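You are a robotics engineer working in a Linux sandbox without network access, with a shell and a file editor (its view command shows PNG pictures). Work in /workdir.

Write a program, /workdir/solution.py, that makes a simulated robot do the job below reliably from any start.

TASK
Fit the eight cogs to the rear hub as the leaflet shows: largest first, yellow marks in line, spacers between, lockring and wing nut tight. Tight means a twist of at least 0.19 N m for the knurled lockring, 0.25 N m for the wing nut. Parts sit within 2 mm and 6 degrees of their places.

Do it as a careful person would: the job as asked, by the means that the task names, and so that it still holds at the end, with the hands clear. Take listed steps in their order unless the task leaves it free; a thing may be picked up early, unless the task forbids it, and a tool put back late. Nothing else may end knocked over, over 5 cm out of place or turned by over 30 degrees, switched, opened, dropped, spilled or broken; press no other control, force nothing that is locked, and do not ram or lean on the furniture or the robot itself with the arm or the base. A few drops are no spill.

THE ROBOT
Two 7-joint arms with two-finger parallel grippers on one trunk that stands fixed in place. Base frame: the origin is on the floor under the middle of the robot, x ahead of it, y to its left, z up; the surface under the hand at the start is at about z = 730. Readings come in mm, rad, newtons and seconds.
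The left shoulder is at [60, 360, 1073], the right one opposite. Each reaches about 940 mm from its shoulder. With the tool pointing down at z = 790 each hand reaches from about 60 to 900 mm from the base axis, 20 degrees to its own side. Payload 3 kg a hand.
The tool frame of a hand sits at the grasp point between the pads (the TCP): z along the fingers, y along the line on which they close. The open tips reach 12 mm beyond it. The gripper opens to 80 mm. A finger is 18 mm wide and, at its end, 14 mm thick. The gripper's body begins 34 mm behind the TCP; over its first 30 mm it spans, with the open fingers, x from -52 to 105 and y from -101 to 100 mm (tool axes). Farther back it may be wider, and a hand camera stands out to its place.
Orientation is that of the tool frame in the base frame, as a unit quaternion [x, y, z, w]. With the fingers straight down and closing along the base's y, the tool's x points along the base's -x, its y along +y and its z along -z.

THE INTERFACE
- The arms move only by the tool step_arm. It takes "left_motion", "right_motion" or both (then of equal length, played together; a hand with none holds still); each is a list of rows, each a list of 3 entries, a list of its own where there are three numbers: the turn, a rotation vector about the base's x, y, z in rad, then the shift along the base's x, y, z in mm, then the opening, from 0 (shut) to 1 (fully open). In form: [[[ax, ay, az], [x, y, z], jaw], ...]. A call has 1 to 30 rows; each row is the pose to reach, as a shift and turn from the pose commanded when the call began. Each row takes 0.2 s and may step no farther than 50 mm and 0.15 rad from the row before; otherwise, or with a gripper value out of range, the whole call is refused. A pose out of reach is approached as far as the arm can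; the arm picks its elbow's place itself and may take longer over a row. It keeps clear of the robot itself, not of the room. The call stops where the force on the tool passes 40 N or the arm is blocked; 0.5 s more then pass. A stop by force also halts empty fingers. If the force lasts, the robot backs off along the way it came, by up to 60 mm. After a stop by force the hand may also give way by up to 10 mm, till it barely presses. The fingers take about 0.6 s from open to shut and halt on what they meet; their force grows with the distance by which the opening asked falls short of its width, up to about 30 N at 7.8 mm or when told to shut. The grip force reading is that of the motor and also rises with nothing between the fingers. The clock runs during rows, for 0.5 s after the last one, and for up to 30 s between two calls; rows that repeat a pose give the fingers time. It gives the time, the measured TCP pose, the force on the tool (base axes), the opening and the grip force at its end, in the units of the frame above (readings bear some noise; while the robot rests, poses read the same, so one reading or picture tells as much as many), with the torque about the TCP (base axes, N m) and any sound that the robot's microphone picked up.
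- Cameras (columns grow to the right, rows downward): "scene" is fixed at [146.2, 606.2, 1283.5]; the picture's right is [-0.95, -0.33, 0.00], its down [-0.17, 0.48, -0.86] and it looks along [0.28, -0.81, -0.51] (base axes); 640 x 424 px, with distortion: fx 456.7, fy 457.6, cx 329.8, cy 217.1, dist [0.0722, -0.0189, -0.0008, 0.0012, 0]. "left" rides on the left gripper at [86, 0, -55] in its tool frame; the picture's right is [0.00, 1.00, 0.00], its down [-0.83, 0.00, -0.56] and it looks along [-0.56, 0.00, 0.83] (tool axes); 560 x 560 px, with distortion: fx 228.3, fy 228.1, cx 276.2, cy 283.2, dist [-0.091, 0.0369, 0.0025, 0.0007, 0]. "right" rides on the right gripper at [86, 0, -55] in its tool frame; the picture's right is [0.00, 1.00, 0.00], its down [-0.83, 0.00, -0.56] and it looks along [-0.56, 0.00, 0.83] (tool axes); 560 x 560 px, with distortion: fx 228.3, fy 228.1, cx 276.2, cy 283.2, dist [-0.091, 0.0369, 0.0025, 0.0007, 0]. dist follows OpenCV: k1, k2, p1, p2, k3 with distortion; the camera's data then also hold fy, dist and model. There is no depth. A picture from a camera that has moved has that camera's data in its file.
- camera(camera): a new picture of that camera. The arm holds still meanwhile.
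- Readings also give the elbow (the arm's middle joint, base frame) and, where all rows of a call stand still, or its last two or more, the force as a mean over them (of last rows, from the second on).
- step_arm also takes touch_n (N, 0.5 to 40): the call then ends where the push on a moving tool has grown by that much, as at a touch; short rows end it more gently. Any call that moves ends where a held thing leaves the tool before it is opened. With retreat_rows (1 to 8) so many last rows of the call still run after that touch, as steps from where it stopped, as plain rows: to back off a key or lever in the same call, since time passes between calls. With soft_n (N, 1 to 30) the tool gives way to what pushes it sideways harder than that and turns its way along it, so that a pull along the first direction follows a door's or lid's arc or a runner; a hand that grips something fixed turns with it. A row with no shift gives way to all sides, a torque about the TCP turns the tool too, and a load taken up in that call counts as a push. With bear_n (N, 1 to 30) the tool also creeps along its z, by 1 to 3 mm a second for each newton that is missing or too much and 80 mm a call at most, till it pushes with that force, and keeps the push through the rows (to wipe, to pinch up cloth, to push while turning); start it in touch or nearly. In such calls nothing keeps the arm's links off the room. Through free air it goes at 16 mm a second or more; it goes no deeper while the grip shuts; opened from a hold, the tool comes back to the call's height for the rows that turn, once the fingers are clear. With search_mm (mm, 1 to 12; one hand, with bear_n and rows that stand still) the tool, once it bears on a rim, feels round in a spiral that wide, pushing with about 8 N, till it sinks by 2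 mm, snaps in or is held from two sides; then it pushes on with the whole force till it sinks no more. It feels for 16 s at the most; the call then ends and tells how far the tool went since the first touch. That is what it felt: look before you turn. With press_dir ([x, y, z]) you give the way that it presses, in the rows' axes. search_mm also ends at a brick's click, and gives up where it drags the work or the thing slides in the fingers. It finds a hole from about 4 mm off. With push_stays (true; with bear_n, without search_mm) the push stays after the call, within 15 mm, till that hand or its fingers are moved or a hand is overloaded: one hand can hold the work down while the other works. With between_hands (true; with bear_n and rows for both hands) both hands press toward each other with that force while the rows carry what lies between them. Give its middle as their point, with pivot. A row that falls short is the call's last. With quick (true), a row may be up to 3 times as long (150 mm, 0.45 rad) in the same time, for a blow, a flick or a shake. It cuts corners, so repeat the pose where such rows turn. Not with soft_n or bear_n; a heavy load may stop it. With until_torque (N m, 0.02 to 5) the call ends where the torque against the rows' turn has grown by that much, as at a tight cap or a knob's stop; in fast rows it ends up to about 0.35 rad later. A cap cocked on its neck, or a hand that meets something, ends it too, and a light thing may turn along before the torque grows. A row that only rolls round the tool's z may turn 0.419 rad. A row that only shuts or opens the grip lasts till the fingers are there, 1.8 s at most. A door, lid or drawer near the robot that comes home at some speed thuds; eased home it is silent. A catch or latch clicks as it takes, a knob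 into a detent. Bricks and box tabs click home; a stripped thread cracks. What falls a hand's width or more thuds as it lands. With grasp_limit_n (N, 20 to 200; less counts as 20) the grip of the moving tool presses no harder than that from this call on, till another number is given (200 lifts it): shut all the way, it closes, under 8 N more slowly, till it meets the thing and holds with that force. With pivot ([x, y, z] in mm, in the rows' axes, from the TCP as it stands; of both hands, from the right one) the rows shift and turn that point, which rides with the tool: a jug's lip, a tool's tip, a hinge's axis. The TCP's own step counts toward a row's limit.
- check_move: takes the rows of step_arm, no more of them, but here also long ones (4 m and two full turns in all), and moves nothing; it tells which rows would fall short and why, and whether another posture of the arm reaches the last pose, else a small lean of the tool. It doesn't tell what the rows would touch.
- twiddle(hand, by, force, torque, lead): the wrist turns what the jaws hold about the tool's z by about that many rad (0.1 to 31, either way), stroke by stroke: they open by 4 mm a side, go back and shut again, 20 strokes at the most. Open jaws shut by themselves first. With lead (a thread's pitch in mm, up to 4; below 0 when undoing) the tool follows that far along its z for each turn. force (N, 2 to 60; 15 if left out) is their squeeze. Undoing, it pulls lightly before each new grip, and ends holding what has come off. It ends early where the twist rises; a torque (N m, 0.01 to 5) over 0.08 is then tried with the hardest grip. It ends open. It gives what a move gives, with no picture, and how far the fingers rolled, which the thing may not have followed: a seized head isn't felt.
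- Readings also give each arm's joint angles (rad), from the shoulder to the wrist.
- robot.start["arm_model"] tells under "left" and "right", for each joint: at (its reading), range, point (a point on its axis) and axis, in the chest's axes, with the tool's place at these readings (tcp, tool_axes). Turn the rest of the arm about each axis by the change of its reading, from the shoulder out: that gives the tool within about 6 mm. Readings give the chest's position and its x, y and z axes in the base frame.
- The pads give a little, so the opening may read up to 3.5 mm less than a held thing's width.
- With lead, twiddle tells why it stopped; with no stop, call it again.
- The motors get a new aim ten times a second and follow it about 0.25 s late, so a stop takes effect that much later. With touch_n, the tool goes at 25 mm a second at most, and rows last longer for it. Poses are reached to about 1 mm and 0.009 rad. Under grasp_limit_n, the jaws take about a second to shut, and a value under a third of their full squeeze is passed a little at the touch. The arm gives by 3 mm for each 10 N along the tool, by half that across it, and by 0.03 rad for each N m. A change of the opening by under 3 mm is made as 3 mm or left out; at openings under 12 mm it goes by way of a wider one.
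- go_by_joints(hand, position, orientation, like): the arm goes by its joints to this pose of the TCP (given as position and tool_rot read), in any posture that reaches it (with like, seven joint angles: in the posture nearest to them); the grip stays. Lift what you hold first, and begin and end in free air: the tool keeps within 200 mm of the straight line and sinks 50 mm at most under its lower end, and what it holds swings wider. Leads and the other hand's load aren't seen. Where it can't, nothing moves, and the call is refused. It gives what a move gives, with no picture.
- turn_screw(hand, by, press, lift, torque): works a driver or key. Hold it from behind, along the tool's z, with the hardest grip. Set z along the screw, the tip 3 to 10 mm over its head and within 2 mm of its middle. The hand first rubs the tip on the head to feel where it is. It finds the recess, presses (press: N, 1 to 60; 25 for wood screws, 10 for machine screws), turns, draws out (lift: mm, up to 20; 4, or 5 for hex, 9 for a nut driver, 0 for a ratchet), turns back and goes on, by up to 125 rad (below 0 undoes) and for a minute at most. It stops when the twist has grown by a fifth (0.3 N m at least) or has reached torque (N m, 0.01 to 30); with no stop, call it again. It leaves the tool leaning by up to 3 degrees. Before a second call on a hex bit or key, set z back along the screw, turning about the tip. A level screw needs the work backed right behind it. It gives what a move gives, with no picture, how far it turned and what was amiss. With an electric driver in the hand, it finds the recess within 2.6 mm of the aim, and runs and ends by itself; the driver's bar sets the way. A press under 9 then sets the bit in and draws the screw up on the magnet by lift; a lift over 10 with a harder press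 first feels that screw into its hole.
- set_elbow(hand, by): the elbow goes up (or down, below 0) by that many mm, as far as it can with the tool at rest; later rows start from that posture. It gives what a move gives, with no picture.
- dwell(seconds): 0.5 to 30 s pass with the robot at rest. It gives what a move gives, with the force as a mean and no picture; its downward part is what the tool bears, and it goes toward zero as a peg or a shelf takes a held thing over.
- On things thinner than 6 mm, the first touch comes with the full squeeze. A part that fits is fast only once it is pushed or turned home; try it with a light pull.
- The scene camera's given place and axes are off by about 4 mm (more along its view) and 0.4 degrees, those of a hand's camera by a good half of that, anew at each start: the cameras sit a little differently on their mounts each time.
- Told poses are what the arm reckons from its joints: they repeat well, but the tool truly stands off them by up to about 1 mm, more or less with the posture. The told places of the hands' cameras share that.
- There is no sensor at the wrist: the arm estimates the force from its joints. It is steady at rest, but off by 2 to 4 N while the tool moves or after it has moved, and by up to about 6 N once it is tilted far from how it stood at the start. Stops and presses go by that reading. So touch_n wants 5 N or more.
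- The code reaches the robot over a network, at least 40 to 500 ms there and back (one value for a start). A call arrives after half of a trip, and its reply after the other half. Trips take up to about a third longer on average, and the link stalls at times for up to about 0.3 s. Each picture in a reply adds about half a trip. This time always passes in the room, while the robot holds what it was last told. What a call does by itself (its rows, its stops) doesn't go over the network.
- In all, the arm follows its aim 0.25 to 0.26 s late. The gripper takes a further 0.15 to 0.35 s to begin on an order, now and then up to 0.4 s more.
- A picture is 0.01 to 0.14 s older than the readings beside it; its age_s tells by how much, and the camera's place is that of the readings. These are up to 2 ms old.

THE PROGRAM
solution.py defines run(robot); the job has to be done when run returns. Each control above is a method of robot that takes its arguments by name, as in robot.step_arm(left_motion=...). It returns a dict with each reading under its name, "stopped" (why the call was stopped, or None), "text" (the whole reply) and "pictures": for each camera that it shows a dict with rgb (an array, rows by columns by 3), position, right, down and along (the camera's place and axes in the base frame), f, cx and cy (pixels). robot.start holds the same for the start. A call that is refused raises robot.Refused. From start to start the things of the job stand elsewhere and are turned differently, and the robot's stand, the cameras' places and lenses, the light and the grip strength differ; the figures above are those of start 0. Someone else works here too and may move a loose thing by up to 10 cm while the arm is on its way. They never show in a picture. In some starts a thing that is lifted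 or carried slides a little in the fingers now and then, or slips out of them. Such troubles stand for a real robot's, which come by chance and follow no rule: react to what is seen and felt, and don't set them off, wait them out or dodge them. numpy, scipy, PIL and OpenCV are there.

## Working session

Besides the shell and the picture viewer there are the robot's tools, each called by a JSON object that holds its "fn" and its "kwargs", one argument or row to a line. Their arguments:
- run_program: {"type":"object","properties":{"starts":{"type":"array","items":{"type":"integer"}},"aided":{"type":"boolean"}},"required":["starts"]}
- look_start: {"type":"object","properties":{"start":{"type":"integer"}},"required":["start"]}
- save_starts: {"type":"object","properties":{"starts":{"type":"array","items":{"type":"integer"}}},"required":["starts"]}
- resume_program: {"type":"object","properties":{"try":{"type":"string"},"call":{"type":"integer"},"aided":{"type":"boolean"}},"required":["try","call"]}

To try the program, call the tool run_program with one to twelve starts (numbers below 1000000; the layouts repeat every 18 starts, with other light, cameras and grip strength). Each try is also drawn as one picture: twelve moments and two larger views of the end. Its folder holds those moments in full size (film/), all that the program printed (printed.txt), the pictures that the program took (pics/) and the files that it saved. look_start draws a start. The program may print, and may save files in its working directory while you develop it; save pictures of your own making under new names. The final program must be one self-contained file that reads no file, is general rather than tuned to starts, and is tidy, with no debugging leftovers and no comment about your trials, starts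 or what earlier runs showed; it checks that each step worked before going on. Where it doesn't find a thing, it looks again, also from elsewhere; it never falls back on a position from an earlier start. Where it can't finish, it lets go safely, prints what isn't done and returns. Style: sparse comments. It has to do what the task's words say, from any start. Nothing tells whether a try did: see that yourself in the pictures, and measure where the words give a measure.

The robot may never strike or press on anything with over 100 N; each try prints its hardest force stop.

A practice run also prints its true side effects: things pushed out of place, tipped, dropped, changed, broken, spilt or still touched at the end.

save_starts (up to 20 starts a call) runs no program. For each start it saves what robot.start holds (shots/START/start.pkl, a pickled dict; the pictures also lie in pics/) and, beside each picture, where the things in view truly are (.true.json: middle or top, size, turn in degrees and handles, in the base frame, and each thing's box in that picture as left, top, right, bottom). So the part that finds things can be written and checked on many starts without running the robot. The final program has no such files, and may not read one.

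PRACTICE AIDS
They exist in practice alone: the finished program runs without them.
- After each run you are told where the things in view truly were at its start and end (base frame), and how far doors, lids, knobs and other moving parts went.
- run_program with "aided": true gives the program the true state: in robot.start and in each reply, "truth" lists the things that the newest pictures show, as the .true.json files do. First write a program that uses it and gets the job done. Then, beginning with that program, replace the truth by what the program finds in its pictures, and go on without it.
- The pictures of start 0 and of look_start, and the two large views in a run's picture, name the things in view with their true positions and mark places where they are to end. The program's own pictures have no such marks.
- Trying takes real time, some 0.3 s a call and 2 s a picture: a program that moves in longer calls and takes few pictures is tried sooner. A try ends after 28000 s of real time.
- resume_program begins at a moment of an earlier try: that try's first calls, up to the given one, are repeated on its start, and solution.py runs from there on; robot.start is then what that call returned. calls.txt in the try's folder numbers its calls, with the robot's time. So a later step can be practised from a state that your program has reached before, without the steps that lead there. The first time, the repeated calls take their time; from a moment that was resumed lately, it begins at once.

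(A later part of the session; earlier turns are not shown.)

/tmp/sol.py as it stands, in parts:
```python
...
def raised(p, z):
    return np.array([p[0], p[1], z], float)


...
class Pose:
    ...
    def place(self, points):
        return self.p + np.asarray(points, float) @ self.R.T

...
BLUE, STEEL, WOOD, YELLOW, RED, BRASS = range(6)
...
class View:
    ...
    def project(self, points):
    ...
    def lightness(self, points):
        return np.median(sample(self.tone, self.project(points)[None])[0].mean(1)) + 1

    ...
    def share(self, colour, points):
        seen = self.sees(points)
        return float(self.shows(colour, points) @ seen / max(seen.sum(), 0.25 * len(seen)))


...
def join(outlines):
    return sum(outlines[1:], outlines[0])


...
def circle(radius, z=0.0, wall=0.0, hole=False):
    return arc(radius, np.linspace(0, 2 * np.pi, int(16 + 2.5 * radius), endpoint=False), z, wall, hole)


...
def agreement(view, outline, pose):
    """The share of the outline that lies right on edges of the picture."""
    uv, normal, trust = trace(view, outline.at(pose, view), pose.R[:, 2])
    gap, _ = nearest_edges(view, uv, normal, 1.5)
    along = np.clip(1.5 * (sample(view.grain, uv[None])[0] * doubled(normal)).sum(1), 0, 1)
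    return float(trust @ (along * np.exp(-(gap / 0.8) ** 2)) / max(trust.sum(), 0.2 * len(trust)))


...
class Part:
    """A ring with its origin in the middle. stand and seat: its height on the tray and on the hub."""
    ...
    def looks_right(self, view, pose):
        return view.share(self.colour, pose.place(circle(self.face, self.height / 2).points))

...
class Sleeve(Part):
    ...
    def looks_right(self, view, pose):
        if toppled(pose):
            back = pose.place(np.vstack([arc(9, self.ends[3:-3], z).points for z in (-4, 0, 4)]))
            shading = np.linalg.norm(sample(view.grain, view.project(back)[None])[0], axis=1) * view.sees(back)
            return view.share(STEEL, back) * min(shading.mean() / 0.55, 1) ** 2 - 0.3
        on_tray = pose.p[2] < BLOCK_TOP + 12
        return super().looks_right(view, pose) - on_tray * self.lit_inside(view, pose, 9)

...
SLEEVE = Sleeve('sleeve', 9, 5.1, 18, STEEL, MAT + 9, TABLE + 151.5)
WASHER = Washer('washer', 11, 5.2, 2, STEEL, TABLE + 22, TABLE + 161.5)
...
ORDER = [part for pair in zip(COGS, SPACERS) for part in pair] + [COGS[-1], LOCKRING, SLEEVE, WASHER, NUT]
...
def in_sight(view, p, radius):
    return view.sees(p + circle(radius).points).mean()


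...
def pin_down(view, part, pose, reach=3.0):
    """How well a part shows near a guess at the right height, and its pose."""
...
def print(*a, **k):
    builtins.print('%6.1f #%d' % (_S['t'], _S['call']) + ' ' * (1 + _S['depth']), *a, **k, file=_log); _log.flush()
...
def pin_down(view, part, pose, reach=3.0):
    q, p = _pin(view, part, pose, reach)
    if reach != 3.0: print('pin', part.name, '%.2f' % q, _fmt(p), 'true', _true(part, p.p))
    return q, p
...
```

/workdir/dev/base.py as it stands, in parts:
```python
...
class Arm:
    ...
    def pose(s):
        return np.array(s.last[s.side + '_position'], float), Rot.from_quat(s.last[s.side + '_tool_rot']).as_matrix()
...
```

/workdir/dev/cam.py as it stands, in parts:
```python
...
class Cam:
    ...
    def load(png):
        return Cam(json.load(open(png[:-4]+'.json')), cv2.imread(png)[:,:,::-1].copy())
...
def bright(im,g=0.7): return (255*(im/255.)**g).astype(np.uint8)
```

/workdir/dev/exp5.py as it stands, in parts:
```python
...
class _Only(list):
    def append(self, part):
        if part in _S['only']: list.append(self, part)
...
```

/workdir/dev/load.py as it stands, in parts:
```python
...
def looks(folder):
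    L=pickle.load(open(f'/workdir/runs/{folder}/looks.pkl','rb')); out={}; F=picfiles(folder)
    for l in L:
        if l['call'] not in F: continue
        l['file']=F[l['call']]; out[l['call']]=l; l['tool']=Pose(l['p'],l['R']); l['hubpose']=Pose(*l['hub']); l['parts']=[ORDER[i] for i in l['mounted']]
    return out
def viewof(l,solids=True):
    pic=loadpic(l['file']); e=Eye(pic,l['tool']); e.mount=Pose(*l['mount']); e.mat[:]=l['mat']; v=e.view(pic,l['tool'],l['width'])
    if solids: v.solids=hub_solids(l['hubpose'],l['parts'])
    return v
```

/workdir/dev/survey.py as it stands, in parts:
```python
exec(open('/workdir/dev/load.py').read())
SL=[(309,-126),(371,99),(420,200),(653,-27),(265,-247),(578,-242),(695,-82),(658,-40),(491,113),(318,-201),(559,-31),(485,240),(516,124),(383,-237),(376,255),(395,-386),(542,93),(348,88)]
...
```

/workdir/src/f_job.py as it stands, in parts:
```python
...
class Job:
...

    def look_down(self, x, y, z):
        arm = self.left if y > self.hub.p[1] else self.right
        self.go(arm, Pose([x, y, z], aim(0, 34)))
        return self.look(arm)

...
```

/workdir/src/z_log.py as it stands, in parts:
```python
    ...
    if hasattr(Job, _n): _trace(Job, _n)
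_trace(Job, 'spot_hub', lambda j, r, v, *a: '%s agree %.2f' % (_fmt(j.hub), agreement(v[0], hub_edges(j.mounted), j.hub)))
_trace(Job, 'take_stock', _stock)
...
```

```bash
cd /workdir; dev/lg 028_start57 430 456 260; echo; echo =======; dev/lg 028_start61 430 460 260
```

```text
 865.9 #430 . l 3 530.2 -14.0 883.6 y116.3 t0.1 w 51.6 g 0.1 F [0.8, -0.8, -1.0] Tz 0.22 q7 -3.1 
 865.9 #430 < let_go -0.01
 869.4 #431 . l 13 530.2 -14.5 883.7 y20.0 t0.2 w 51.6 g 0.1 F [-0.3, -1.1, -0.2] Tz 0.03 q7 1.1 
 873.4 #432 . l 13 529.9 -15.7 884.3 y116.8 t0.4 w 39.8 g 40.9 F [-4.2, -3.2, 3.7] Tz 0.59 q7 -3.1 
 875.8 #433 . l 3 529.9 -15.7 884.3 y116.8 t0.4 w 51.8 g 0.1 F [-0.8, -0.2, 1.7] Tz 0.2 q7 -3.1 
 875.8 #433 < let_go 0.39
 879.2 #434 . l 13 530.9 -14.5 882.9 y20.3 t0.3 w 51.8 g 0.1 F [-0.3, -1.0, -1.1] Tz 0.05 q7 1.1 
 883.2 #435 . l 13 529.7 -15.2 884.1 y116.7 t0.4 w 39.9 g 41.0 F [-3.3, -3.6, 3.2] Tz 0.59 q7 -3.1 
 885.5 #436 . l 3 529.7 -15.2 884.1 y116.7 t0.4 w 51.8 g 0.1 F [0.1, -0.4, 1.3] Tz 0.24 q7 -3.1 
 885.5 #436 < let_go 0.35
 885.5 #436 > nip_up left lockring
 888.1 #437 . l 6 529.7 -15.1 884.1 y105.5 t0.3 w 39.6 g 40.0 F [-4.4, -2.3, 1.3] Tz 0.62 q7 -3.3 
 889.8 #438 . l 3 530.8 -14.4 884.1 y105.0 t0.3 w 51.6 g 0.0 F [-3.1, 0.1, 1.8] Tz 0.21 q7 -3.3 
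 889.8 #438 < let_go 0.41
 892.3 #439 . l 6 529.8 -14.7 884.0 y94.1 t0.2 w 39.8 g 41.4 F [-5.7, 0.0, 0.7] Tz 0.38 q7 -3.4 
 894.2 #440 . l 3 530.5 -14.6 883.7 y93.5 t0.2 w 51.8 g 0.2 F [-1.1, 0.2, 1.0] Tz 0.14 q7 -3.5 
 894.2 #440 < let_go 0.24
 894.2 #440 < nip_up True
 894.2 #440 < screw_down None
 895.4 #441 . l 2 530.7 -14.1 935.2 y93.5 t0.2 w 51.8 g 0.1 F [-0.1, -0.2, 0.8] Tz -0.03 q7 -3.5 
 895.4 #441 > is_on lockring
 895.4 #441 > see_on_hub left lockring
 897.3 #442 . l 5 528.7 109.9 950.3 y89.9 t34.0 w 79.8 g 0.1 F [-1.1, 1.2, 0.1] Tz -0.05 q7 -3.6 
 899.0 #443 . l 4 529.7 110.4 895.8 y90.1 t33.9 w 79.8 g 0.2 F [-2.6, -0.6, 1.4] Tz 0.34 q7 -3.6 
 899.0 #444 < spot_hub True P(528.9 -15.4 870.5 y179.3 l0.0) agree 0.37
 899.0 #444 CHECK lockring 0.66 dz 1.3 []
 899.0 #444 < see_on_hub P(529.0 -15.4 873.3 y179.3 l0.0)
 899.0 #444 < is_on True
 899.0 #444 ========= sleeve real 3479
 901.2 #445 . l 2 529.4 111.2 950.9 y90.2 t33.7 w 79.8 g 0.1 F [-1.3, 3.1, 0.0] Tz 0.08 q7 -3.6 
 902.5 #446 . l 6 528.2 156.7 960.7 y90.4 t33.7 w 79.8 g 0.1 F [-1.7, -0.3, 0.3] Tz 0.18 q7 -3.6 [left hand out of reach, approached as far as the arm can: row 2 (row 2: joint 2, 7 at its end (1 is at the shoulder); short by 31.0 mm and 0.017 rad)]
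 902.5 #446 ! approach the arm was held up
 902.5 #446 ! mount the arm was held up
 902.5 #446 sleeve: the arm was held up
 904.0 #447 . l 3 528.4 156.2 960.7 y90.4 t33.7 w 79.8 g 0.1 F [-1.9, 0.2, 0.2] Tz 0.3 q7 -3.6 
 905.1 #448 . l 1 528.4 156.2 960.7 y90.4 t33.7 w 79.8 g 0.1 F [-1.7, 0.0, 0.3] Tz 0.29 q7 -3.6 
 906.6 #449 . r 3 529.0 -349.3 979.8 y-89.5 t34.0 w 80.0 g 0.0 F [1.7, -0.6, -0.6] Tz 0.12 q7 1.0 
 907.7 #450 . r 1 529.0 -349.3 979.8 y-89.5 t34.0 w 80.0 g 0.0 F [1.8, -0.8, -0.3] Tz 0.12 q7 1.0 
 908.9 #451 . l 5 527.2 166.5 963.1 y91.4 t33.6 w 79.8 g 0.0 F [-1.8, 0.2, 1.4] Tz 0.19 q7 -3.6 [left hand out of reach, approached as far as the arm can: row 1 (row 1: joint 2, 7 at its end (1 is at the shoulder); short by 26.0 mm and 0.017 rad)]
 908.9 #451 ! approach the arm was held up
 908.9 #451 ! mount the arm was held up
 908.9 #451 sleeve: the arm was held up
 910.4 #452 . l 3 527.1 166.6 963.1 y91.4 t33.6 w 79.8 g 0.0 F [-2.1, -0.6, 2.3] Tz 0.24 q7 -3.6 
 911.5 #453 . l 1 527.1 166.6 963.1 y91.4 t33.6 w 79.8 g 0.1 F [-2.3, -0.8, 2.2] Tz 0.25 q7 -3.6 
 913.0 #454 . r 3 529.0 -349.3 979.9 y-89.5 t34.0 w 80.0 g 0.1 F [1.4, -0.7, -0.5] Tz 0.07 q7 1.0 
 914.1 #455 . r 1 529.0 -349.3 979.9 y-89.5 t34.0 w 80.0 g 0.1 F [1.5, -0.6, -0.3] Tz 0.06 q7 1.0 
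 915.5 #456 . l 5 526.8 175.2 966.0 y92.0 t33.1 w 79.8 g 0.1 F [-1.8, -0.6, 1.5] Tz 0.07 q7 -3.6 [left hand out of reach, approached as far as the arm can: row 1 (row 1: joint 2, 7 at its end (1 is at the shoulder); short by 23.0 mm and 0.017 rad)]
 915.5 #456 ! approach the arm was held up
 915.5 #456 ! mount the arm was held up
 915.5 #456 sleeve: the arm was held up

=======
 936.0 #430 . l 3 581.2 -14.7 883.7 y120.3 t0.4 w 51.5 g 0.1 F [2.0, 0.7, -1.0] Tz 0.06 q7 -3.1 
 936.0 #430 < let_go 0.63
 939.6 #431 . l 13 581.3 -14.8 883.4 y24.0 t0.6 w 51.5 g 0.1 F [0.5, -0.1, -0.3] Tz 0.04 q7 1.1 
 943.9 #432 . l 13 580.3 -15.6 883.6 y120.8 t0.5 w 39.8 g 31.9 F [-3.9, -1.3, 0.5] Tz 0.43 q7 -3.1 
 945.9 #433 . l 3 581.2 -15.1 883.5 y120.3 t0.5 w 51.8 g 0.2 F [0.3, 1.2, -1.2] Tz 0.1 q7 -3.1 
 945.9 #433 < let_go 0.33
 945.9 #433 > nip_up left lockring
 948.5 #434 . l 6 580.1 -15.5 883.5 y109.3 t0.0 w 39.8 g 31.8 F [-3.1, -1.3, -0.1] Tz 0.24 q7 -3.3 
 950.3 #435 . l 3 581.3 -15.2 883.7 y108.7 t0.5 w 51.8 g 0.0 F [1.1, 0.1, -1.4] Tz 0.16 q7 -3.3 
 950.3 #435 < let_go 0.08
 952.9 #436 . l 6 580.2 -15.6 883.5 y98.0 t0.2 w 39.8 g 31.9 F [-2.4, -2.2, 0.2] Tz 0.32 q7 -3.5 
 954.8 #437 . l 3 581.0 -15.3 883.7 y97.5 t0.6 w 51.8 g 0.1 F [0.6, 0.3, -1.0] Tz -0.06 q7 -3.5 
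 954.8 #437 < let_go 0.38
 954.8 #437 < nip_up True
 954.8 #437 < screw_down None
 956.2 #438 . l 2 581.2 -15.4 935.1 y97.5 t0.6 w 51.8 g 0.1 F [0.6, 0.1, -0.1] Tz -0.2 q7 -3.5 
 956.2 #438 > is_on lockring
 956.2 #438 > see_on_hub left lockring
 958.5 #439 . l 5 578.0 109.7 949.5 y90.5 t34.1 w 79.8 g 0.0 F [0.8, 1.5, -1.1] Tz 0.02 q7 -3.6 
 959.7 #440 . l 4 577.9 109.2 949.8 y90.5 t34.1 w 79.8 g 0.0 F [0.7, 1.4, -0.7] Tz -0.03 q7 -3.6 [left hand out of reach, approached as far as the arm can: row 1 (row 1: joint 2, 7 at its end (1 is at the shoulder); short by 27.0 mm and 0.017 rad)]
 959.7 #440 ! see_on_hub the arm was held up
 959.7 #440 ! is_on the arm was held up
 959.7 #440 Not fitted (the arm was held up): lockring, sleeve, washer, wing nut
 961.2 #441 . l 3 577.9 109.2 949.8 y90.5 t34.1 w 79.8 g 0.1 F [0.7, 1.4, -0.7] Tz -0.03 q7 -3.6 
 962.4 #442 . l 1 577.9 109.2 949.8 y90.5 t34.1 w 79.8 g 0.0 F [0.7, 1.4, -0.7] Tz -0.03 q7 -3.6 
 964.0 #443 . r 3 579.4 -351.1 979.9 y-89.8 t34.0 w 80.1 g 0.0 F [2.0, -0.1, -0.8] Tz 0.02 q7 1.0 
 965.2 #444 . r 1 579.4 -351.1 979.9 y-89.8 t34.0 w 80.1 g 0.1 F [2.0, 0.0, -0.8] Tz 0.02 q7 1.0 
 970.2 #445 . l 20 520.0 186.3 997.6 y-110.8 t14.0 w 79.8 g 0.0 F [0.9, 1.2, -1.0] Tz -0.16 q7 -1.0 
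 974.0 #446 . l 14 480.6 239.9 1030.0 y-0.1 t0.4 w 79.8 g 0.1 F [1.5, 1.4, -0.1] Tz -0.02 q7 0.7 
 977.4 #447 . r 12 480.8 -360.6 1029.9 y0.1 t0.1 w 80.1 g 0.1 F [-0.8, 0.3, -0.6] Tz -0.13 q7 -0.0 
 977.4 #447 real 3619
 977.4 #447 end
```

```bash
cd /workdir; dev/lg 028_start62 470 500 260 | cut -c1-230; echo; echo =======; dev/lg 028_start69 468 492 260| cut -c1-230; cat dev/load.py; grep -h "pin washer" runs/02[4-8]*/log.txt | awk '{print $5}' | sort | tr '\n' ' '
```

```text
 803.5 #470 . r 13 340.0 -124.1 949.9 y0.2 t0.3 w 36.8 g 0.2 F [1.6, -0.3, -1.3] Tz 0.17 q7 0.5 
 805.3 #471 . r 6 341.1 -124.5 804.0 y-0.1 t0.2 w 36.8 g 0.1 F [1.2, 0.4, -0.3] Tz 0.24 q7 1.0 
 805.3 #472 pin washer 0.92 P(341.2 -124.9 752.0 y0.0 l0.0) true [([340.0, -125.0, 752.0], -90.0, 0)]
 805.3 #472 < approach Grip(right 341.2 -124.9 760.5 y0.0 t0.0 ((0, 8.5), 0))
 807.9 #473 . r 9 341.2 -124.9 760.5 y0.0 t0.3 w 36.8 g 0.0 F [1.5, 0.8, -0.7] Tz 0.16 q7 1.2 {touch_n: 8} 
 810.0 #474 . r 3 341.3 -124.8 760.4 y0.0 t0.3 w 21.1 g 20.2 F [1.7, 0.8, -0.5] Tz 0.15 q7 1.2 {grasp_limit_n: 20} 
 811.2 #475 . r 3 341.3 -124.9 760.4 y0.0 t0.3 w 20.8 g 34.5 F [1.6, 0.8, -0.3] Tz 0.16 q7 1.2 {grasp_limit_n: 200} 
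 812.6 #476 . r 4 340.8 -124.4 776.8 y0.0 t0.3 w 20.8 g 34.3 F [2.0, -1.3, -0.4] Tz 0.1 q7 1.1 
 813.4 #477 . l 4 479.9 189.2 979.8 y90.8 t33.7 w 80.0 g 0.0 F [-0.2, 2.0, -0.7] Tz -0.12 q7 -3.6 [left hand out of reach, approached as far as the arm can: row 1 (row 1: joint 2, 7 at its end (1 is at the shoulder); short by 6.0 
 813.4 #477 ! line_up the arm was held up
 813.4 #477 ! thread_on the arm was held up
 813.4 #477 > put_back washer Grip(right 341.2 -124.9 760.5 y0.0 t0.0 ((0, 8.5), 0))
 816.1 #478 . r 11 341.1 -124.7 934.7 y0.0 t0.3 w 20.8 g 34.1 F [2.1, 0.1, -0.6] Tz 0.07 q7 0.4 
 819.1 #479 . r 12 341.5 -124.9 785.5 y0.0 t0.1 w 20.8 g 33.8 F [2.4, -0.7, -0.9] Tz 0.11 q7 1.1 
 821.2 #480 . r 6 340.9 -125.1 760.6 y0.0 t0.1 w 20.8 g 34.2 F [1.0, -1.1, -0.4] Tz 0.22 q7 1.3 {touch_n: 8} ["STOP 6 (right hand): the force on the tool changed by as much as was asked; the commanded pose now lies on the rows lin
 822.8 #481 . r 3 340.9 -125.1 760.6 y0.0 t0.1 w 36.8 g 0.0 F [0.9, -1.0, -0.3] Tz 0.22 q7 1.3 
 823.6 #482 . r 1 340.9 -125.1 760.6 y0.0 t0.1 w 36.8 g 0.0 F [1.0, -1.2, -0.3] Tz 0.21 q7 1.3 {touch_n: 8} 
 823.6 #482 < put_back None
 823.6 #482 ! mount the arm was held up
 823.6 #482 washer: the arm was held up
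 824.7 #483 . l 3 479.9 188.8 980.0 y90.8 t33.6 w 80.0 g 0.0 F [0.0, 0.2, -0.6] Tz -0.11 q7 -3.6 
 825.5 #484 . l 1 479.9 188.8 980.0 y90.8 t33.6 w 80.0 g 0.1 F [0.0, 0.3, -0.6] Tz -0.09 q7 -3.6 
 827.1 #485 . r 3 340.9 -125.1 760.6 y0.0 t0.1 w 48.8 g 0.0 F [1.0, -1.2, -0.3] Tz 0.22 q7 1.3 
 830.2 #486 . r 13 341.4 -124.9 950.3 y-0.0 t0.2 w 48.8 g 0.0 F [0.4, -0.1, -1.2] Tz -0.1 q7 0.4 
 832.6 #487 . r 8 341.3 -125.9 949.4 y-60.2 t19.7 w 36.8 g 0.0 F [1.9, -0.4, 0.0] Tz 0.14 q7 1.1 
 834.4 #488 . r 6 340.7 -125.7 803.5 y-59.9 t19.8 w 36.8 g 0.0 F [3.0, -0.7, -1.7] Tz 0.33 q7 0.8 
 834.4 #489 pin washer 0.70 P(340.2 -125.7 752.0 y0.0 l0.0) true [([340.0, -125.0, 752.0], -90.0, 0)]
 834.4 #489 < approach Grip(right 340.6 -126.4 760.5 y-60.0 t20.0 ((20, 8.5), 0))
 836.9 #490 . r 9 341.5 -126.2 761.2 y-59.9 t20.2 w 36.8 g 0.0 F [2.1, -0.4, -0.7] Tz 0.15 q7 0.7 {touch_n: 8} 
 839.1 #491 . r 3 341.4 -126.2 761.2 y-59.9 t20.2 w 20.8 g 19.8 F [2.0, -0.4, -0.7] Tz 0.16 q7 0.7 {grasp_limit_n: 20} 
 840.2 #492 . r 3 341.4 -126.2 761.2 y-59.9 t20.2 w 20.5 g 33.8 F [2.2, -0.3, -0.7] Tz 0.15 q7 0.7 {grasp_limit_n: 200} 
 841.6 #493 . r 4 341.2 -126.1 777.1 y-59.9 t20.2 w 20.5 g 34.7 F [1.2, -0.3, -1.9] Tz -0.03 q7 0.7 
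 843.0 #494 . r 4 341.1 -126.0 934.5 y-59.9 t20.2 w 20.5 g 34.4 F [1.6, 0.1, -1.6] Tz 0.1 q7 1.0 
 844.8 #495 . r 6 480.6 -135.8 933.5 y-90.1 t20.1 w 20.5 g 34.3 F [1.4, -0.9, -1.0] Tz 0.14 q7 1.5 
 844.8 #496 < in_hand P(480.5 -134.2 925.0 y-30.0 l0.3) q 0.72 true [([481.0, -134.0, 925.0], -121.0, 0)]
 844.8 #496 < spot_hub True P(480.3 -64.9 870.5 y178.5 l0.0) agree 0.52
 846.9 #497 . r 7 480.4 -66.6 933.6 y-89.9 t20.1 w 20.5 g 34.8 F [1.3, -1.3, 0.3] Tz 0.22 q7 1.7 
 846.9 #498 < in_hand P(480.4 -64.8 925.1 y-30.0 l0.3) q 0.71 true [([481.0, -65.0, 925.0], -121.0, 1)]
 846.9 #498 < spot_hub True P(479.9 -65.2 870.4 y178.4 l0.0) agree 0.49
 848.5 #499 . r 4 480.0 -66.6 918.6 y-90.1 t19.9 w 20.5 g 33.9 F [2.5, -1.8, -0.4] Tz 0.28 q7 1.7 {touch_n: 8} 
 849.5 #500 . r 2 479.7 -66.6 918.7 y-89.9 t20.1 w 20.5 g 34.6 F [2.5, -0.6, -0.1] Tz 0.28 q7 1.7 

=======
 945.2 #468 . r 6 338.7 -122.4 804.7 y-0.5 t0.4 w 37.4 g 0.0 F [-2.6, 0.2, -0.4] Tz 0.23 q7 1.0 
 945.2 #469 pin washer 0.87 P(340.7 -124.8 752.0 y0.0 l0.0) true []
 945.2 #469 < approach Grip(right 340.7 -124.8 760.5 y0.0 t0.0 ((0, 8.5), 0))
 948.3 #470 . r 9 340.0 -125.1 760.2 y0.2 t0.5 w 37.4 g 0.0 F [-0.7, 1.6, -1.1] Tz 0.21 q7 1.2 {touch_n: 8} 
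 950.7 #471 . r 3 340.2 -125.2 760.4 y0.2 t0.6 w 21.1 g 17.3 F [-0.7, 1.6, -1.4] Tz 0.24 q7 1.2 {grasp_limit_n: 20} 
 952.1 #472 . r 3 340.2 -125.2 760.4 y0.2 t0.6 w 20.7 g 42.5 F [-0.7, 1.6, -1.5] Tz 0.24 q7 1.2 {grasp_limit_n: 200} 
 953.7 #473 . r 4 340.3 -125.4 776.1 y0.2 t0.4 w 20.7 g 41.8 F [-1.4, 1.1, -2.0] Tz 0.18 q7 1.1 
 954.7 #474 . l 4 479.3 186.5 980.4 y90.6 t33.9 w 79.6 g 0.1 F [-1.1, 0.4, 0.1] Tz 0.06 q7 -3.6 [left hand out of reach, approached as far as the arm can: row 1 (row 1: joint 2, 7 at its end (1 is at the shoulder); short by 10.0 m
 954.7 #474 ! line_up the arm was held up
 954.7 #474 ! thread_on the arm was held up
 954.7 #474 > put_back washer Grip(right 340.7 -124.8 760.5 y0.0 t0.0 ((0, 8.5), 0))
 957.8 #475 . r 11 340.5 -124.4 934.9 y0.2 t0.6 w 20.7 g 42.2 F [-0.6, 1.2, -2.8] Tz 0.26 q7 0.4 
 961.0 #476 . r 12 340.6 -125.2 785.2 y0.1 t0.4 w 20.7 g 42.2 F [-1.9, 0.2, -0.4] Tz 0.18 q7 1.2 
 962.8 #477 . r 5 340.3 -124.8 761.0 y0.1 t0.2 w 20.7 g 42.6 F [-1.4, 0.6, -1.7] Tz 0.21 q7 1.3 {touch_n: 8} 
 964.6 #478 . r 3 340.2 -124.9 761.1 y0.1 t0.2 w 36.7 g 0.0 F [-1.5, 0.6, -1.7] Tz 0.21 q7 1.3 
 965.6 #479 . r 1 340.3 -124.9 761.1 y0.1 t0.2 w 36.7 g 0.0 F [-1.5, 1.0, -1.5] Tz 0.21 q7 1.3 {touch_n: 8} 
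 965.6 #479 < put_back None
 965.6 #479 ! mount the arm was held up
 965.6 #479 washer: the arm was held up
 967.0 #480 . l 3 478.9 186.4 980.6 y90.6 t33.9 w 79.6 g 0.0 F [0.4, -0.2, -0.5] Tz -0.08 q7 -3.6 
 968.0 #481 . l 1 478.9 186.4 980.6 y90.6 t33.9 w 79.6 g 0.1 F [0.4, -0.2, -0.5] Tz -0.08 q7 -3.6 
 969.8 #482 . r 3 340.3 -124.9 761.1 y0.1 t0.2 w 48.8 g 0.1 F [-1.3, 0.6, -1.7] Tz 0.22 q7 1.3 
 973.2 #483 . r 13 340.6 -124.6 949.5 y0.1 t0.1 w 48.8 g 0.0 F [-0.2, 1.1, -2.6] Tz 0.04 q7 0.4 
 975.2 #484 . r 5 341.5 -125.4 950.7 y-30.4 t20.0 w 36.7 g 0.0 F [-1.1, 0.5, -2.0] Tz 0.31 q7 0.7 
 977.2 #485 . r 6 341.1 -124.9 803.5 y-29.9 t20.0 w 36.7 g 0.0 F [-0.8, 0.4, -2.9] Tz 0.2 q7 0.7 
 977.2 #486 pin washer 0.67 P(340.2 -124.7 752.0 y0.0 l0.0) true []
 977.2 #486 < approach Grip(right 340.9 -125.1 760.5 y-30.0 t20.0 ((20, 8.5), 0))
 980.3 #487 . r 9 340.9 -125.4 761.0 y-29.9 t20.0 w 36.7 g 0.1 F [-1.3, -0.5, -1.3] Tz 0.15 q7 0.7 {touch_n: 8} 
 982.9 #488 . r 3 341.0 -125.4 760.5 y-29.9 t19.9 w 20.9 g 16.5 F [-1.0, -0.4, -1.8] Tz 0.14 q7 0.7 {grasp_limit_n: 20} 
 984.2 #489 . r 3 341.0 -125.4 760.5 y-29.9 t19.9 w 20.5 g 42.4 F [-0.9, -0.4, -2.0] Tz 0.14 q7 0.7 {grasp_limit_n: 200} 
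 985.9 #490 . r 4 340.9 -125.2 776.1 y-29.9 t19.9 w 20.5 g 41.9 F [-0.6, -0.1, -1.9] Tz 0.29 q7 0.7 
 987.4 #491 . r 4 341.3 -125.7 934.3 y-30.0 t20.1 w 20.5 g 42.1 F [-2.0, -0.2, -2.9] Tz 0.22 q7 0.7 
 990.2 #492 . r 10 479.7 -135.0 934.4 y-89.8 t19.9 w 20.5 g 42.0 F [-2.0, -0.6, -1.5] Tz 0.14 q7 1.5 
import glob,sys,pickle,json,os
sys.path.insert(0,'/workdir/dev')
for _f in sorted(glob.glob('/workdir/src/[a-y]_*.py')): exec(compile(open(_f).read(),_f,'exec'))
from cam import save,grid,bright
np.set_printoptions(suppress=True,linewidth=200,precision=2)
STARTS=(18,20,21,22,24,26,29,31,34,35)
COGT={21:(-35,215,-80),19:(-140,310,-115),17:(80,215,-60),16:(80,320,-105),15:(-148,200,-90),14:(-35,325,-70),13:(80,120,-125),12:(-35,112,-75)}
SP=[(-80,-125),(70,-125),(-5,-165),(70,-205),(-5,-245),(70,-285),(-5,-325)]
def loadpic(png):
    d=json.load(open(png[:-4]+'.json')); d['rgb']=cv2.imread(png)[:,:,::-1].copy(); return d
def start_eyes(n):
    st=pickle.load(open(f'/workdir/shots/{n%18}/start.pkl','rb'))
    return st,{s:Eye(st['pictures'][s],Pose(st[s+'_position'],Rotation.from_quat(st[s+'_tool_rot']).as_matrix())) for s in('left','right')}
def dataset(n):
    d=pickle.load(open(f'/workdir/runs/018_start{n}/views.pkl','rb')); st,eyes=start_eyes(n); d['eyes']=eyes; d['q']={}
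    for s,e in eyes.items():
        V=[v for v in d['views'] if v['side']==s]
        d['q'][s]=e.calibrate([v['pic'] for v in V[:3]],V[0]['width'])
    d['V']=[eyes[v['side']].view(v['pic'],toolof(v['pic'],v['side']),v['width']) for v in d['views']]
    for s,e in eyes.items(): e.mat[:]=mat_tint([v for v,u in zip(d['V'],d['views']) if u['side']==s][:1],d['H'])
    return d
def overlay(view,placed,up=Z,scale=3,pad=12,box=None,g=0.6):
    uv,n,w=trace(view,placed,up)
    lo=np.clip(uv.min(0)-pad,0,540).astype(int); hi=np.clip(uv.max(0)+pad,20,560).astype(int)
    if box is not None: m=np.clip((lo+hi)//2,box//2,560-box//2); lo,hi=m-box//2,m+box//2
    im=cv2.resize(bright(view.rgb[lo[1]:hi[1],lo[0]:hi[0]],g),None,fx=scale,fy=scale,interpolation=cv2.INTER_CUBIC)
    for a,ww in zip(uv,w): cv2.circle(im,tuple(((a-lo+.5)*scale).astype(int).tolist()),1,(0,255,0) if ww>0.3 else (255,0,255) if ww>0 else (0,0,255),-1)
    return im

_a=np.radians(34.18); MOUNT=Pose([85.7,0,-55.1],np.array([[0,1,0],[-np.cos(_a),0,-np.sin(_a)],[-np.sin(_a),0,np.cos(_a)]]).T)
def campose(p): return Pose(p['position'],Rotation.from_matrix(np.array([p['right'],p['down'],p['along']],float).T).as_matrix())
def toolof(pic,side): return (campose(pic)@MOUNT.inverse()).moved([0.8,0.4,1.35] if side=='right' else [0,0,-0.2])
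def runeyes(folder):
    eyes={}
    for s in('left','right'):
        p=loadpic(f'{folder}/pics/000_{s}.png'); eyes[s]=Eye(p,toolof(p,s)); eyes[s].q=eyes[s].calibrate([p],80); eyes[s].mat[:]=(-0.31,0.03)
    return eyes
def picfiles(folder):
    calls=[int(l.split()[0]) for l in open(f'/workdir/runs/{folder}/calls.txt') if 'camera' in l]
    files=sorted((f for f in glob.glob(f'/workdir/runs/{folder}/pics/*.png') if not os.path.basename(f).startswith('000')),key=lambda f:int(os.path.basename(f).split('_')[0]))
    return dict(zip(calls[::-1],files[::-1]))
def looks(folder):
    L=pickle.load(open(f'/workdir/runs/{folder}/looks.pkl','rb')); out={}; F=picfiles(folder)
    for l in L:
        if l['call'] not in F: continue
        l['file']=F[l['call']]; out[l['call']]=l; l['tool']=Pose(l['p'],l['R']); l['hubpose']=Pose(*l['hub']); l['parts']=[ORDER[i] for i in l['mounted']]
    return out
def viewof(l,solids=True):
    pic=loadpic(l['file']); e=Eye(pic,l['tool']); e.mount=Pose(*l['mount']); e.mat[:]=l['mat']; v=e.view(pic,l['tool'],l['width'])
    if solids: v.solids=hub_solids(l['hubpose'],l['parts'])
    return v
0.19 0.33 0.50 0.57 0.62 0.63 0.64 0.67 0.68 0.70 0.78 0.87 0.88 0.89 0.90 0.91 0.92 0.92 0.92 0.93 
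```

```bash
cd /workdir; cat > /tmp/w.py <<'E'
exec(open('/workdir/dev/load.py').read())
ims=[]
for f in sorted(glob.glob('/workdir/runs/028*')):
    f=os.path.basename(f); L=looks(f)
    for c,l in L.items():
        if l['part']==ORDER.index(WASHER) and l['by'][-1]=='approach':
            v=viewof(l); H=l['hubpose'].p
            g=Pose([l['p'][0],l['p'][1],752])
            if l['p'][2]<800: continue
            q,p=pin_down(v,WASHER,g,4)
            mid,face=(v.lightness(p.place(r.points)) for r in (circle(2.5,4),circle(WASHER.face,1)))
            print(f,c,'q %.2f'%q,p.p,'mid %.0f face %.0f'%(mid,face),'share %.2f'%Part.looks_right(WASHER,v,p), 'agree %.2f'%agreement(v,WASHER.outline,p))
            uv=v.project(p.p[None])[0].astype(int)
            im=cv2.resize(v.rgb[uv[1]-45:uv[1]+55,uv[0]-50:uv[0]+50],None,fx=3,fy=3,interpolation=cv2.INTER_CUBIC)
            cv2.putText(im,f[-2:]+' %.2f'%q,(5,20),0,0.7,(255,255,0),2); ims.append(im)
ims+= [ims[0]*0]*(-len(ims)%5)
cv2.imwrite('/tmp/w.png',np.vstack([np.hstack(ims[i:i+5]) for i in range(0,len(ims),5)])[:,:,::-1])
E
python3 /tmp/w.py
```

```text
028_start55 473 q 0.92 [ 340.88 -125.04  752.  ] mid 117 face 147 share 1.00 agree 0.91
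028_start56 473 q 0.31 [ 339.62 -124.8   752.  ] mid 94 face 145 share 1.00 agree 0.94
028_start58 512 q 0.92 [ 340.96 -124.69  752.  ] mid 126 face 154 share 1.00 agree 0.88
028_start59 472 q 0.19 [ 340.92 -224.32  752.  ] mid 89 face 144 share 1.00 agree 0.91
028_start60 467 q 0.78 [ 440.61 -174.35  752.  ] mid 104 face 136 share 1.00 agree 0.91
028_start62 472 q 0.92 [ 341.23 -124.91  752.  ] mid 110 face 138 share 1.00 agree 0.89
028_start62 489 q 0.70 [ 340.16 -125.7   752.  ] mid 116 face 88 share 1.00 agree 0.76
028_start64 472 q 0.52 [ 340.84 -124.41  752.  ] mid 89 face 128 share 1.00 agree 0.88
028_start67 508 q 0.68 [ 341.15 -124.54  752.  ] mid 94 face 127 share 1.00 agree 0.90
028_start69 469 q 0.87 [ 340.78 -124.75  752.  ] mid 113 face 133 share 1.00 agree 0.81
028_start69 486 q 0.66 [ 340.17 -124.71  752.  ] mid 113 face 78 share 1.00 agree 0.69
028_start70 474 q 0.57 [ 440.17 -125.44  752.  ] mid 109 face 155 share 1.00 agree 0.96
```

View /tmp/w.png

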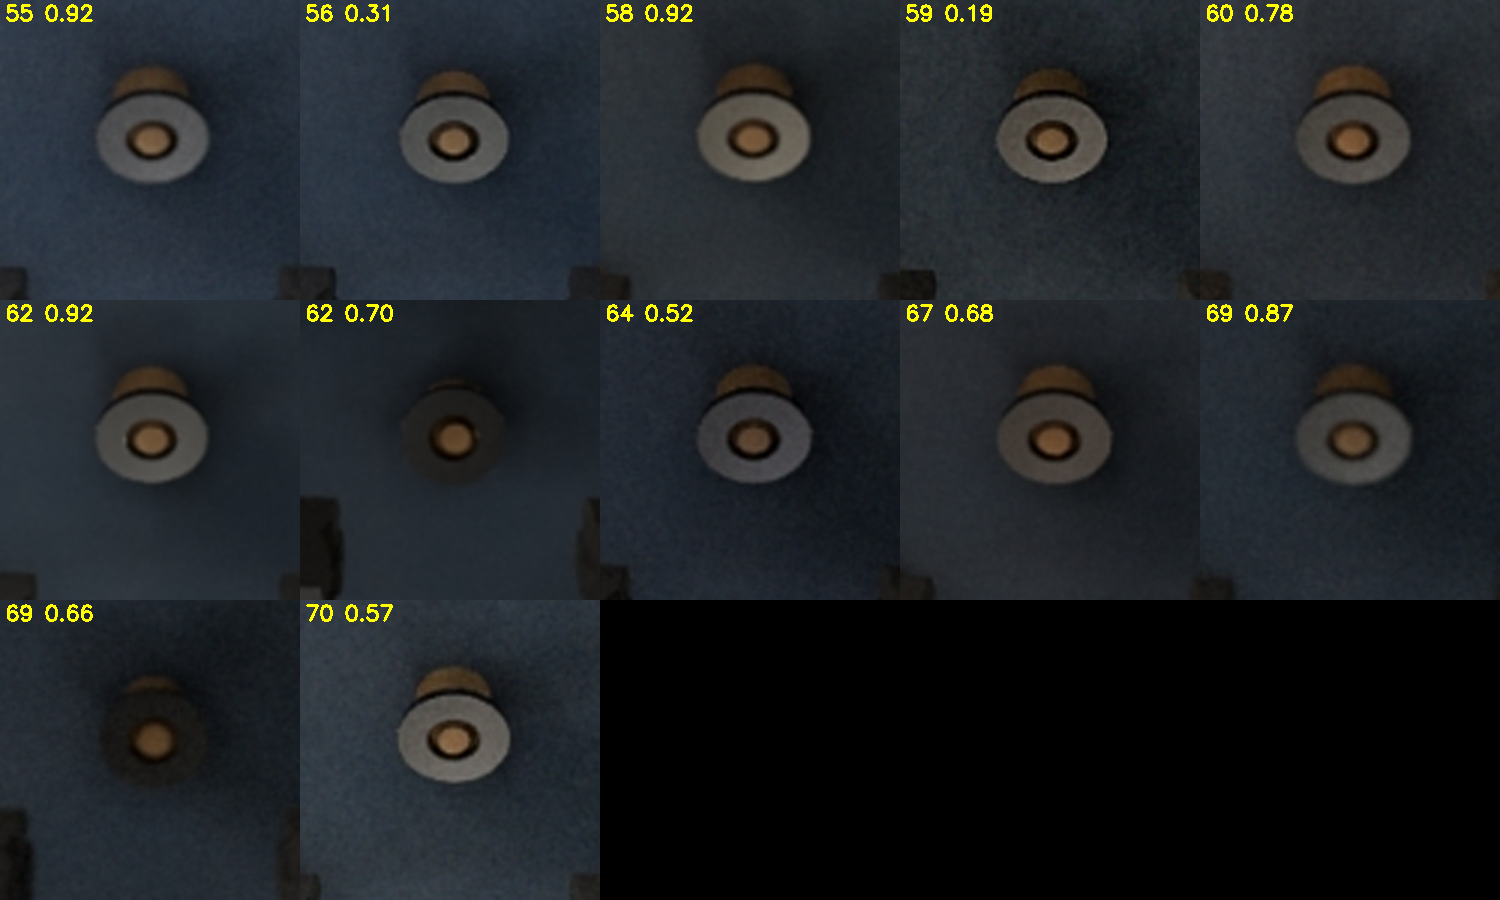

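```bash
cd /workdir; cat > /tmp/w2.py <<'E'
exec(open('/workdir/dev/load.py').read())
for f in sorted(glob.glob('/workdir/runs/028*')):
    f=os.path.basename(f); L=looks(f); ls=list(L.values())
    H=ls[6]['hubpose'].p; W=raised(H+[-140,-60,0],752)
    for c,l in L.items():
        if (l['part']==ORDER.index(WASHER) and l['by'][-1]=='approach' and l['p'][2]>800) or l['part'] is None and l['by'][-1]=='look_down':
            v=viewof(l)
            if in_sight(v,W,11)<0.9: continue
            q,p=pin_down(v,WASHER,Pose(W),4)
            face=v.lightness(p.place(circle(WASHER.face,1).points))
            print(f[-2:],c,'d %3.0f'%np.linalg.norm(v.pose.p-W),'q %.2f'%q,' '.join('%.2f/%.1f'%(v.lightness(p.place(circle(2.2,z).points))/face, v.share(WOOD,p.place(circle(2.2,z).points))) for z in (0,1,2,3,4)))
E
python3 /tmp/w2.py; cat dev/survey.py
```

```text
55 9 d 312 q 0.53 1.39/1.0 1.38/1.0 1.36/1.0 1.33/1.0 1.24/1.0
55 11 d 381 q 0.66 1.37/1.0 1.39/1.0 1.32/1.0 1.19/1.0 1.00/0.7
55 13 d 348 q 0.76 1.04/0.7 1.04/0.9 1.05/1.0 1.04/0.5 0.98/0.4
55 473 d 138 q 0.93 1.00/1.0 1.01/1.0 1.01/1.0 0.91/1.0 0.74/0.7
56 9 d 318 q 0.56 1.42/1.0 1.44/1.0 1.42/1.0 1.36/1.0 1.26/1.0
56 11 d 385 q 0.66 1.47/1.0 1.48/1.0 1.43/1.0 1.30/1.0 0.99/1.0
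56 13 d 348 q 0.54 1.12/1.0 1.12/1.0 1.10/1.0 1.11/1.0 1.03/0.7
56 473 d 141 q 0.33 1.01/1.0 1.02/1.0 1.02/1.0 0.91/1.0 0.65/1.0
57 9 d 310 q 0.61 1.50/1.0 1.51/1.0 1.50/1.0 1.46/1.0 1.41/1.0
57 11 d 379 q 0.71 1.51/1.0 1.51/1.0 1.49/1.0 1.42/1.0 1.21/1.0
57 13 d 346 q 0.67 1.07/1.0 1.08/1.0 1.08/1.0 1.04/0.7 0.98/0.5
58 9 d 311 q 0.58 1.39/1.0 1.37/1.0 1.35/1.0 1.31/1.0 1.27/1.0
58 11 d 379 q 0.66 1.51/1.0 1.52/1.0 1.47/1.0 1.29/1.0 1.05/1.0
58 13 d 348 q 0.67 1.07/1.0 1.07/1.0 1.07/0.8 1.03/0.6 0.95/0.5
58 25 d 359 q 0.50 1.17/1.0 1.16/1.0 1.15/1.0 1.09/0.6 0.98/0.4
58 27 d 312 q 0.86 1.01/1.0 1.01/1.0 1.01/0.9 0.99/0.7 0.96/0.5
58 31 d 327 q 0.57 1.43/1.0 1.42/1.0 1.39/1.0 1.33/1.0 1.25/1.0
58 33 d 274 q 0.45 1.41/1.0 1.40/1.0 1.40/1.0 1.39/1.0 1.39/1.0
58 36 d 356 q 0.67 1.42/1.0 1.44/1.0 1.36/1.0 1.03/1.0 0.95/0.6
58 40 d 309 q 0.72 1.72/1.0 1.75/1.0 1.65/1.0 1.48/0.9 1.11/0.9
58 512 d 138 q 0.92 0.93/1.0 0.94/1.0 0.92/1.0 0.78/1.0 0.75/0.8
59 8 d 315 q 0.58 1.58/1.0 1.54/1.0 1.53/1.0 1.50/1.0 1.38/0.9
59 10 d 382 q 0.68 1.61/1.0 1.64/1.0 1.59/1.0 1.41/1.0 1.14/0.9
59 12 d 349 q 0.84 0.98/1.0 0.99/0.8 0.99/0.8 0.97/0.6 0.90/0.4
59 472 d 140 q 0.19 0.96/1.0 0.99/1.0 0.98/1.0 0.87/1.0 0.56/0.9
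60 8 d 312 q 0.56 1.48/1.0 1.48/1.0 1.46/1.0 1.41/1.0 1.35/1.0
60 10 d 380 q 0.66 1.52/1.0 1.54/1.0 1.51/1.0 1.35/1.0 1.11/1.0
60 12 d 350 q 0.74 1.02/0.5 1.05/0.5 1.05/0.5 1.05/0.4 1.01/0.3
60 467 d 135 q 0.78 1.03/1.0 1.05/1.0 1.02/1.0 0.92/1.0 0.70/0.8
61 9 d 312 q 0.59 1.50/1.0 1.49/1.0 1.46/1.0 1.42/1.0 1.33/1.0
61 11 d 380 q 0.68 1.54/1.0 1.54/1.0 1.49/1.0 1.28/0.9 0.97/0.9
61 13 d 350 q 0.64 1.10/1.0 1.09/1.0 1.10/1.0 1.06/0.6 1.01/0.4
62 9 d 315 q 0.60 1.44/1.0 1.46/1.0 1.42/1.0 1.38/1.0 1.32/1.0
62 11 d 384 q 0.65 1.43/1.0 1.43/1.0 1.41/1.0 1.30/1.0 1.06/1.0
62 13 d 348 q 0.71 1.08/1.0 1.12/1.0 1.12/1.0 1.11/1.0 1.05/0.7
62 472 d 138 q 0.92 1.02/1.0 1.02/1.0 1.02/1.0 0.93/1.0 0.74/0.8
62 489 d 147 q 0.69 1.42/1.0 1.44/1.0 1.43/1.0 1.41/1.0 1.38/1.0
64 9 d 313 q 0.62 1.49/1.0 1.49/1.0 1.46/1.0 1.38/1.0 1.29/1.0
64 11 d 379 q 0.64 1.50/1.0 1.49/1.0 1.45/1.0 1.24/1.0 1.00/1.0
64 13 d 350 q 0.78 1.01/1.0 1.02/1.0 1.03/1.0 1.00/0.7 0.94/0.5
64 472 d 135 q 0.50 0.97/1.0 0.99/1.0 0.99/1.0 0.85/1.0 0.61/0.9
67 9 d 310 q 0.53 1.55/1.0 1.51/1.0 1.53/1.0 1.43/1.0 1.35/1.0
67 11 d 378 q 0.65 1.53/1.0 1.55/1.0 1.50/1.0 1.29/0.9 1.02/1.0
67 13 d 351 q 0.70 1.04/1.0 1.04/1.0 1.05/0.9 1.02/0.6 0.95/0.4
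67 508 d 135 q 0.66 1.05/1.0 1.07/1.0 1.06/1.0 0.94/1.0 0.68/1.0
69 9 d 310 q 0.57 1.56/1.0 1.55/1.0 1.52/1.0 1.50/1.0 1.43/1.0
69 11 d 377 q 0.65 1.55/1.0 1.56/1.0 1.53/1.0 1.39/1.0 1.19/1.0
69 13 d 347 q 0.64 1.08/1.0 1.10/1.0 1.08/1.0 1.07/0.8 1.02/0.6
69 469 d 135 q 0.87 0.99/1.0 0.99/1.0 0.98/1.0 0.88/1.0 0.80/0.6
69 486 d 142 q 0.67 1.54/1.0 1.55/1.0 1.54/1.0 1.54/1.0 1.54/1.0
70 9 d 312 q 0.52 1.48/1.0 1.48/1.0 1.46/1.0 1.40/1.0 1.31/1.0
70 11 d 380 q 0.64 1.50/1.0 1.51/1.0 1.47/1.0 1.28/0.7 1.01/0.7
70 13 d 346 q 0.71 1.08/1.0 1.09/1.0 1.09/1.0 1.06/1.0 0.96/1.0
70 474 d 137 q 0.57 0.98/1.0 0.99/1.0 0.99/1.0 0.88/1.0 0.62/1.0
exec(open('/workdir/dev/load.py').read())
SL=[(309,-126),(371,99),(420,200),(653,-27),(265,-247),(578,-242),(695,-82),(658,-40),(491,113),(318,-201),(559,-31),(485,240),(516,124),(383,-237),(376,255),(395,-386),(542,93),(348,88)]
seen=set()
for f in sorted(os.listdir('runs'))[::-1]:
    n=int(f.split('start')[1])
    if f<sys.argv[1] or n in seen or not os.path.exists(f'runs/{f}/looks.pkl'): continue
    seen.add(n); L=looks(f); n%=18
    ls=[l for l in L.values() if 'survey' in l['by'] and 'find_stripe' not in l['by'] and 'search' not in l['by']]
    if len(ls)<4: continue
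    V=[viewof(l) for l in ls[:4]]
    j=Job.__new__(Job); j.hub=ls[0]['hubpose']; j.places={}; j.clarity={}; j.duds=[]; j.mat=mat_area(V); H=j.hub.p[:2]
    j.take_stock(V,WORKSPACE,ORDER)
    bad=[]
    for p in ORDER:
        if p not in j.places: bad.append(p.name+' missing'); continue
        d=j.places[p].p[:2]-H
        want=[COGT[p.teeth][:2]] if p.teeth else SP if p in SPACERS else [np.array(SL[n])-H] if p is SLEEVE else [(-140,-60)] if p is WASHER else None
        if want and min(apart(d,w) for w in want)>4: bad.append('%s at %s'%(p.name,d))
        if p.teeth and abs(wrap(j.places[p].yaw+90-COGT[p.teeth][2]))>4: bad.append('%s yaw'%p.name)
    print(f,n,'cogs %.2f'%min(j.clarity.get(p,0) for p in COGS),' '.join('%s %.2f%s'%(p.name[:4],j.clarity[p],(j.places[p].p[:2]-H).round()) for p in ORDER[15:] if p in j.places),bad)
```

```bash
cd /workdir; grep -h "CHECK washer" runs/02[4-8]*/log.txt | cut -c1-80; cat > /tmp/w3.py <<'E'
exec(open('/workdir/dev/load.py').read())
ims=[]
for f in sorted(glob.glob('/workdir/runs/028*')):
    f=os.path.basename(f); L=looks(f)
    for c,l in L.items():
        if l['part'] in (ORDER.index(WASHER),ORDER.index(SLEEVE)) and l['by'][-1]=='see_on_hub':
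            v=viewof(l); H=l['hubpose'].p
            uv=v.project(raised(H,888)[None])[0].astype(int)
            im=cv2.resize(bright(v.rgb[uv[1]-35:uv[1]+45,uv[0]-40:uv[0]+40],0.7),None,fx=3,fy=3,interpolation=cv2.INTER_CUBIC)
            cv2.putText(im,f[-2:]+' '+ORDER[l['part']].name,(5,20),0,0.7,(255,255,0),2); ims.append(im)
ims+= [ims[0]*0]*(-len(ims)%7)
cv2.imwrite('/tmp/w.png',np.vstack([np.hstack(ims[i:i+7]) for i in range(0,len(ims),7)])[:,:,::-1])
E
python3 /tmp/w3.py
```

```text
1347.6 #685    CHECK washer 0.67 dz -0.5 [([478.0, -165.0, 891.0], -90.0, 0)]
1435.0 #694    CHECK washer 0.71 dz 0.6 []
 891.6 #492    CHECK washer 0.65 dz -0.1 []
 921.5 #495    CHECK washer 0.48 dz -1.6 [([340.0, -42.0, 740.0], -145.0, 180)]
 922.3 #531    CHECK washer 0.70 dz -0.2 [([479.0, -65.0, 891.0], -90.0, 0)]
 901.1 #505    CHECK washer 0.42 dz -1.8 []
 880.6 #485    CHECK washer 0.69 dz 0.8 []
 861.4 #507    CHECK washer 0.71 dz -0.1 [([480.0, -65.0, 891.0], -121.0, 0)]
1002.9 #491    CHECK washer 0.70 dz 0.4 [([483.0, -62.0, 891.0], -90.0, 0)]
1128.7 #525    CHECK washer 0.76 dz 0.7 [([474.0, -65.0, 891.0], -90.0, 0)]
1010.6 #504    CHECK washer 0.69 dz 0.5 []
 985.2 #493    CHECK washer 0.69 dz -0.2 []
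```

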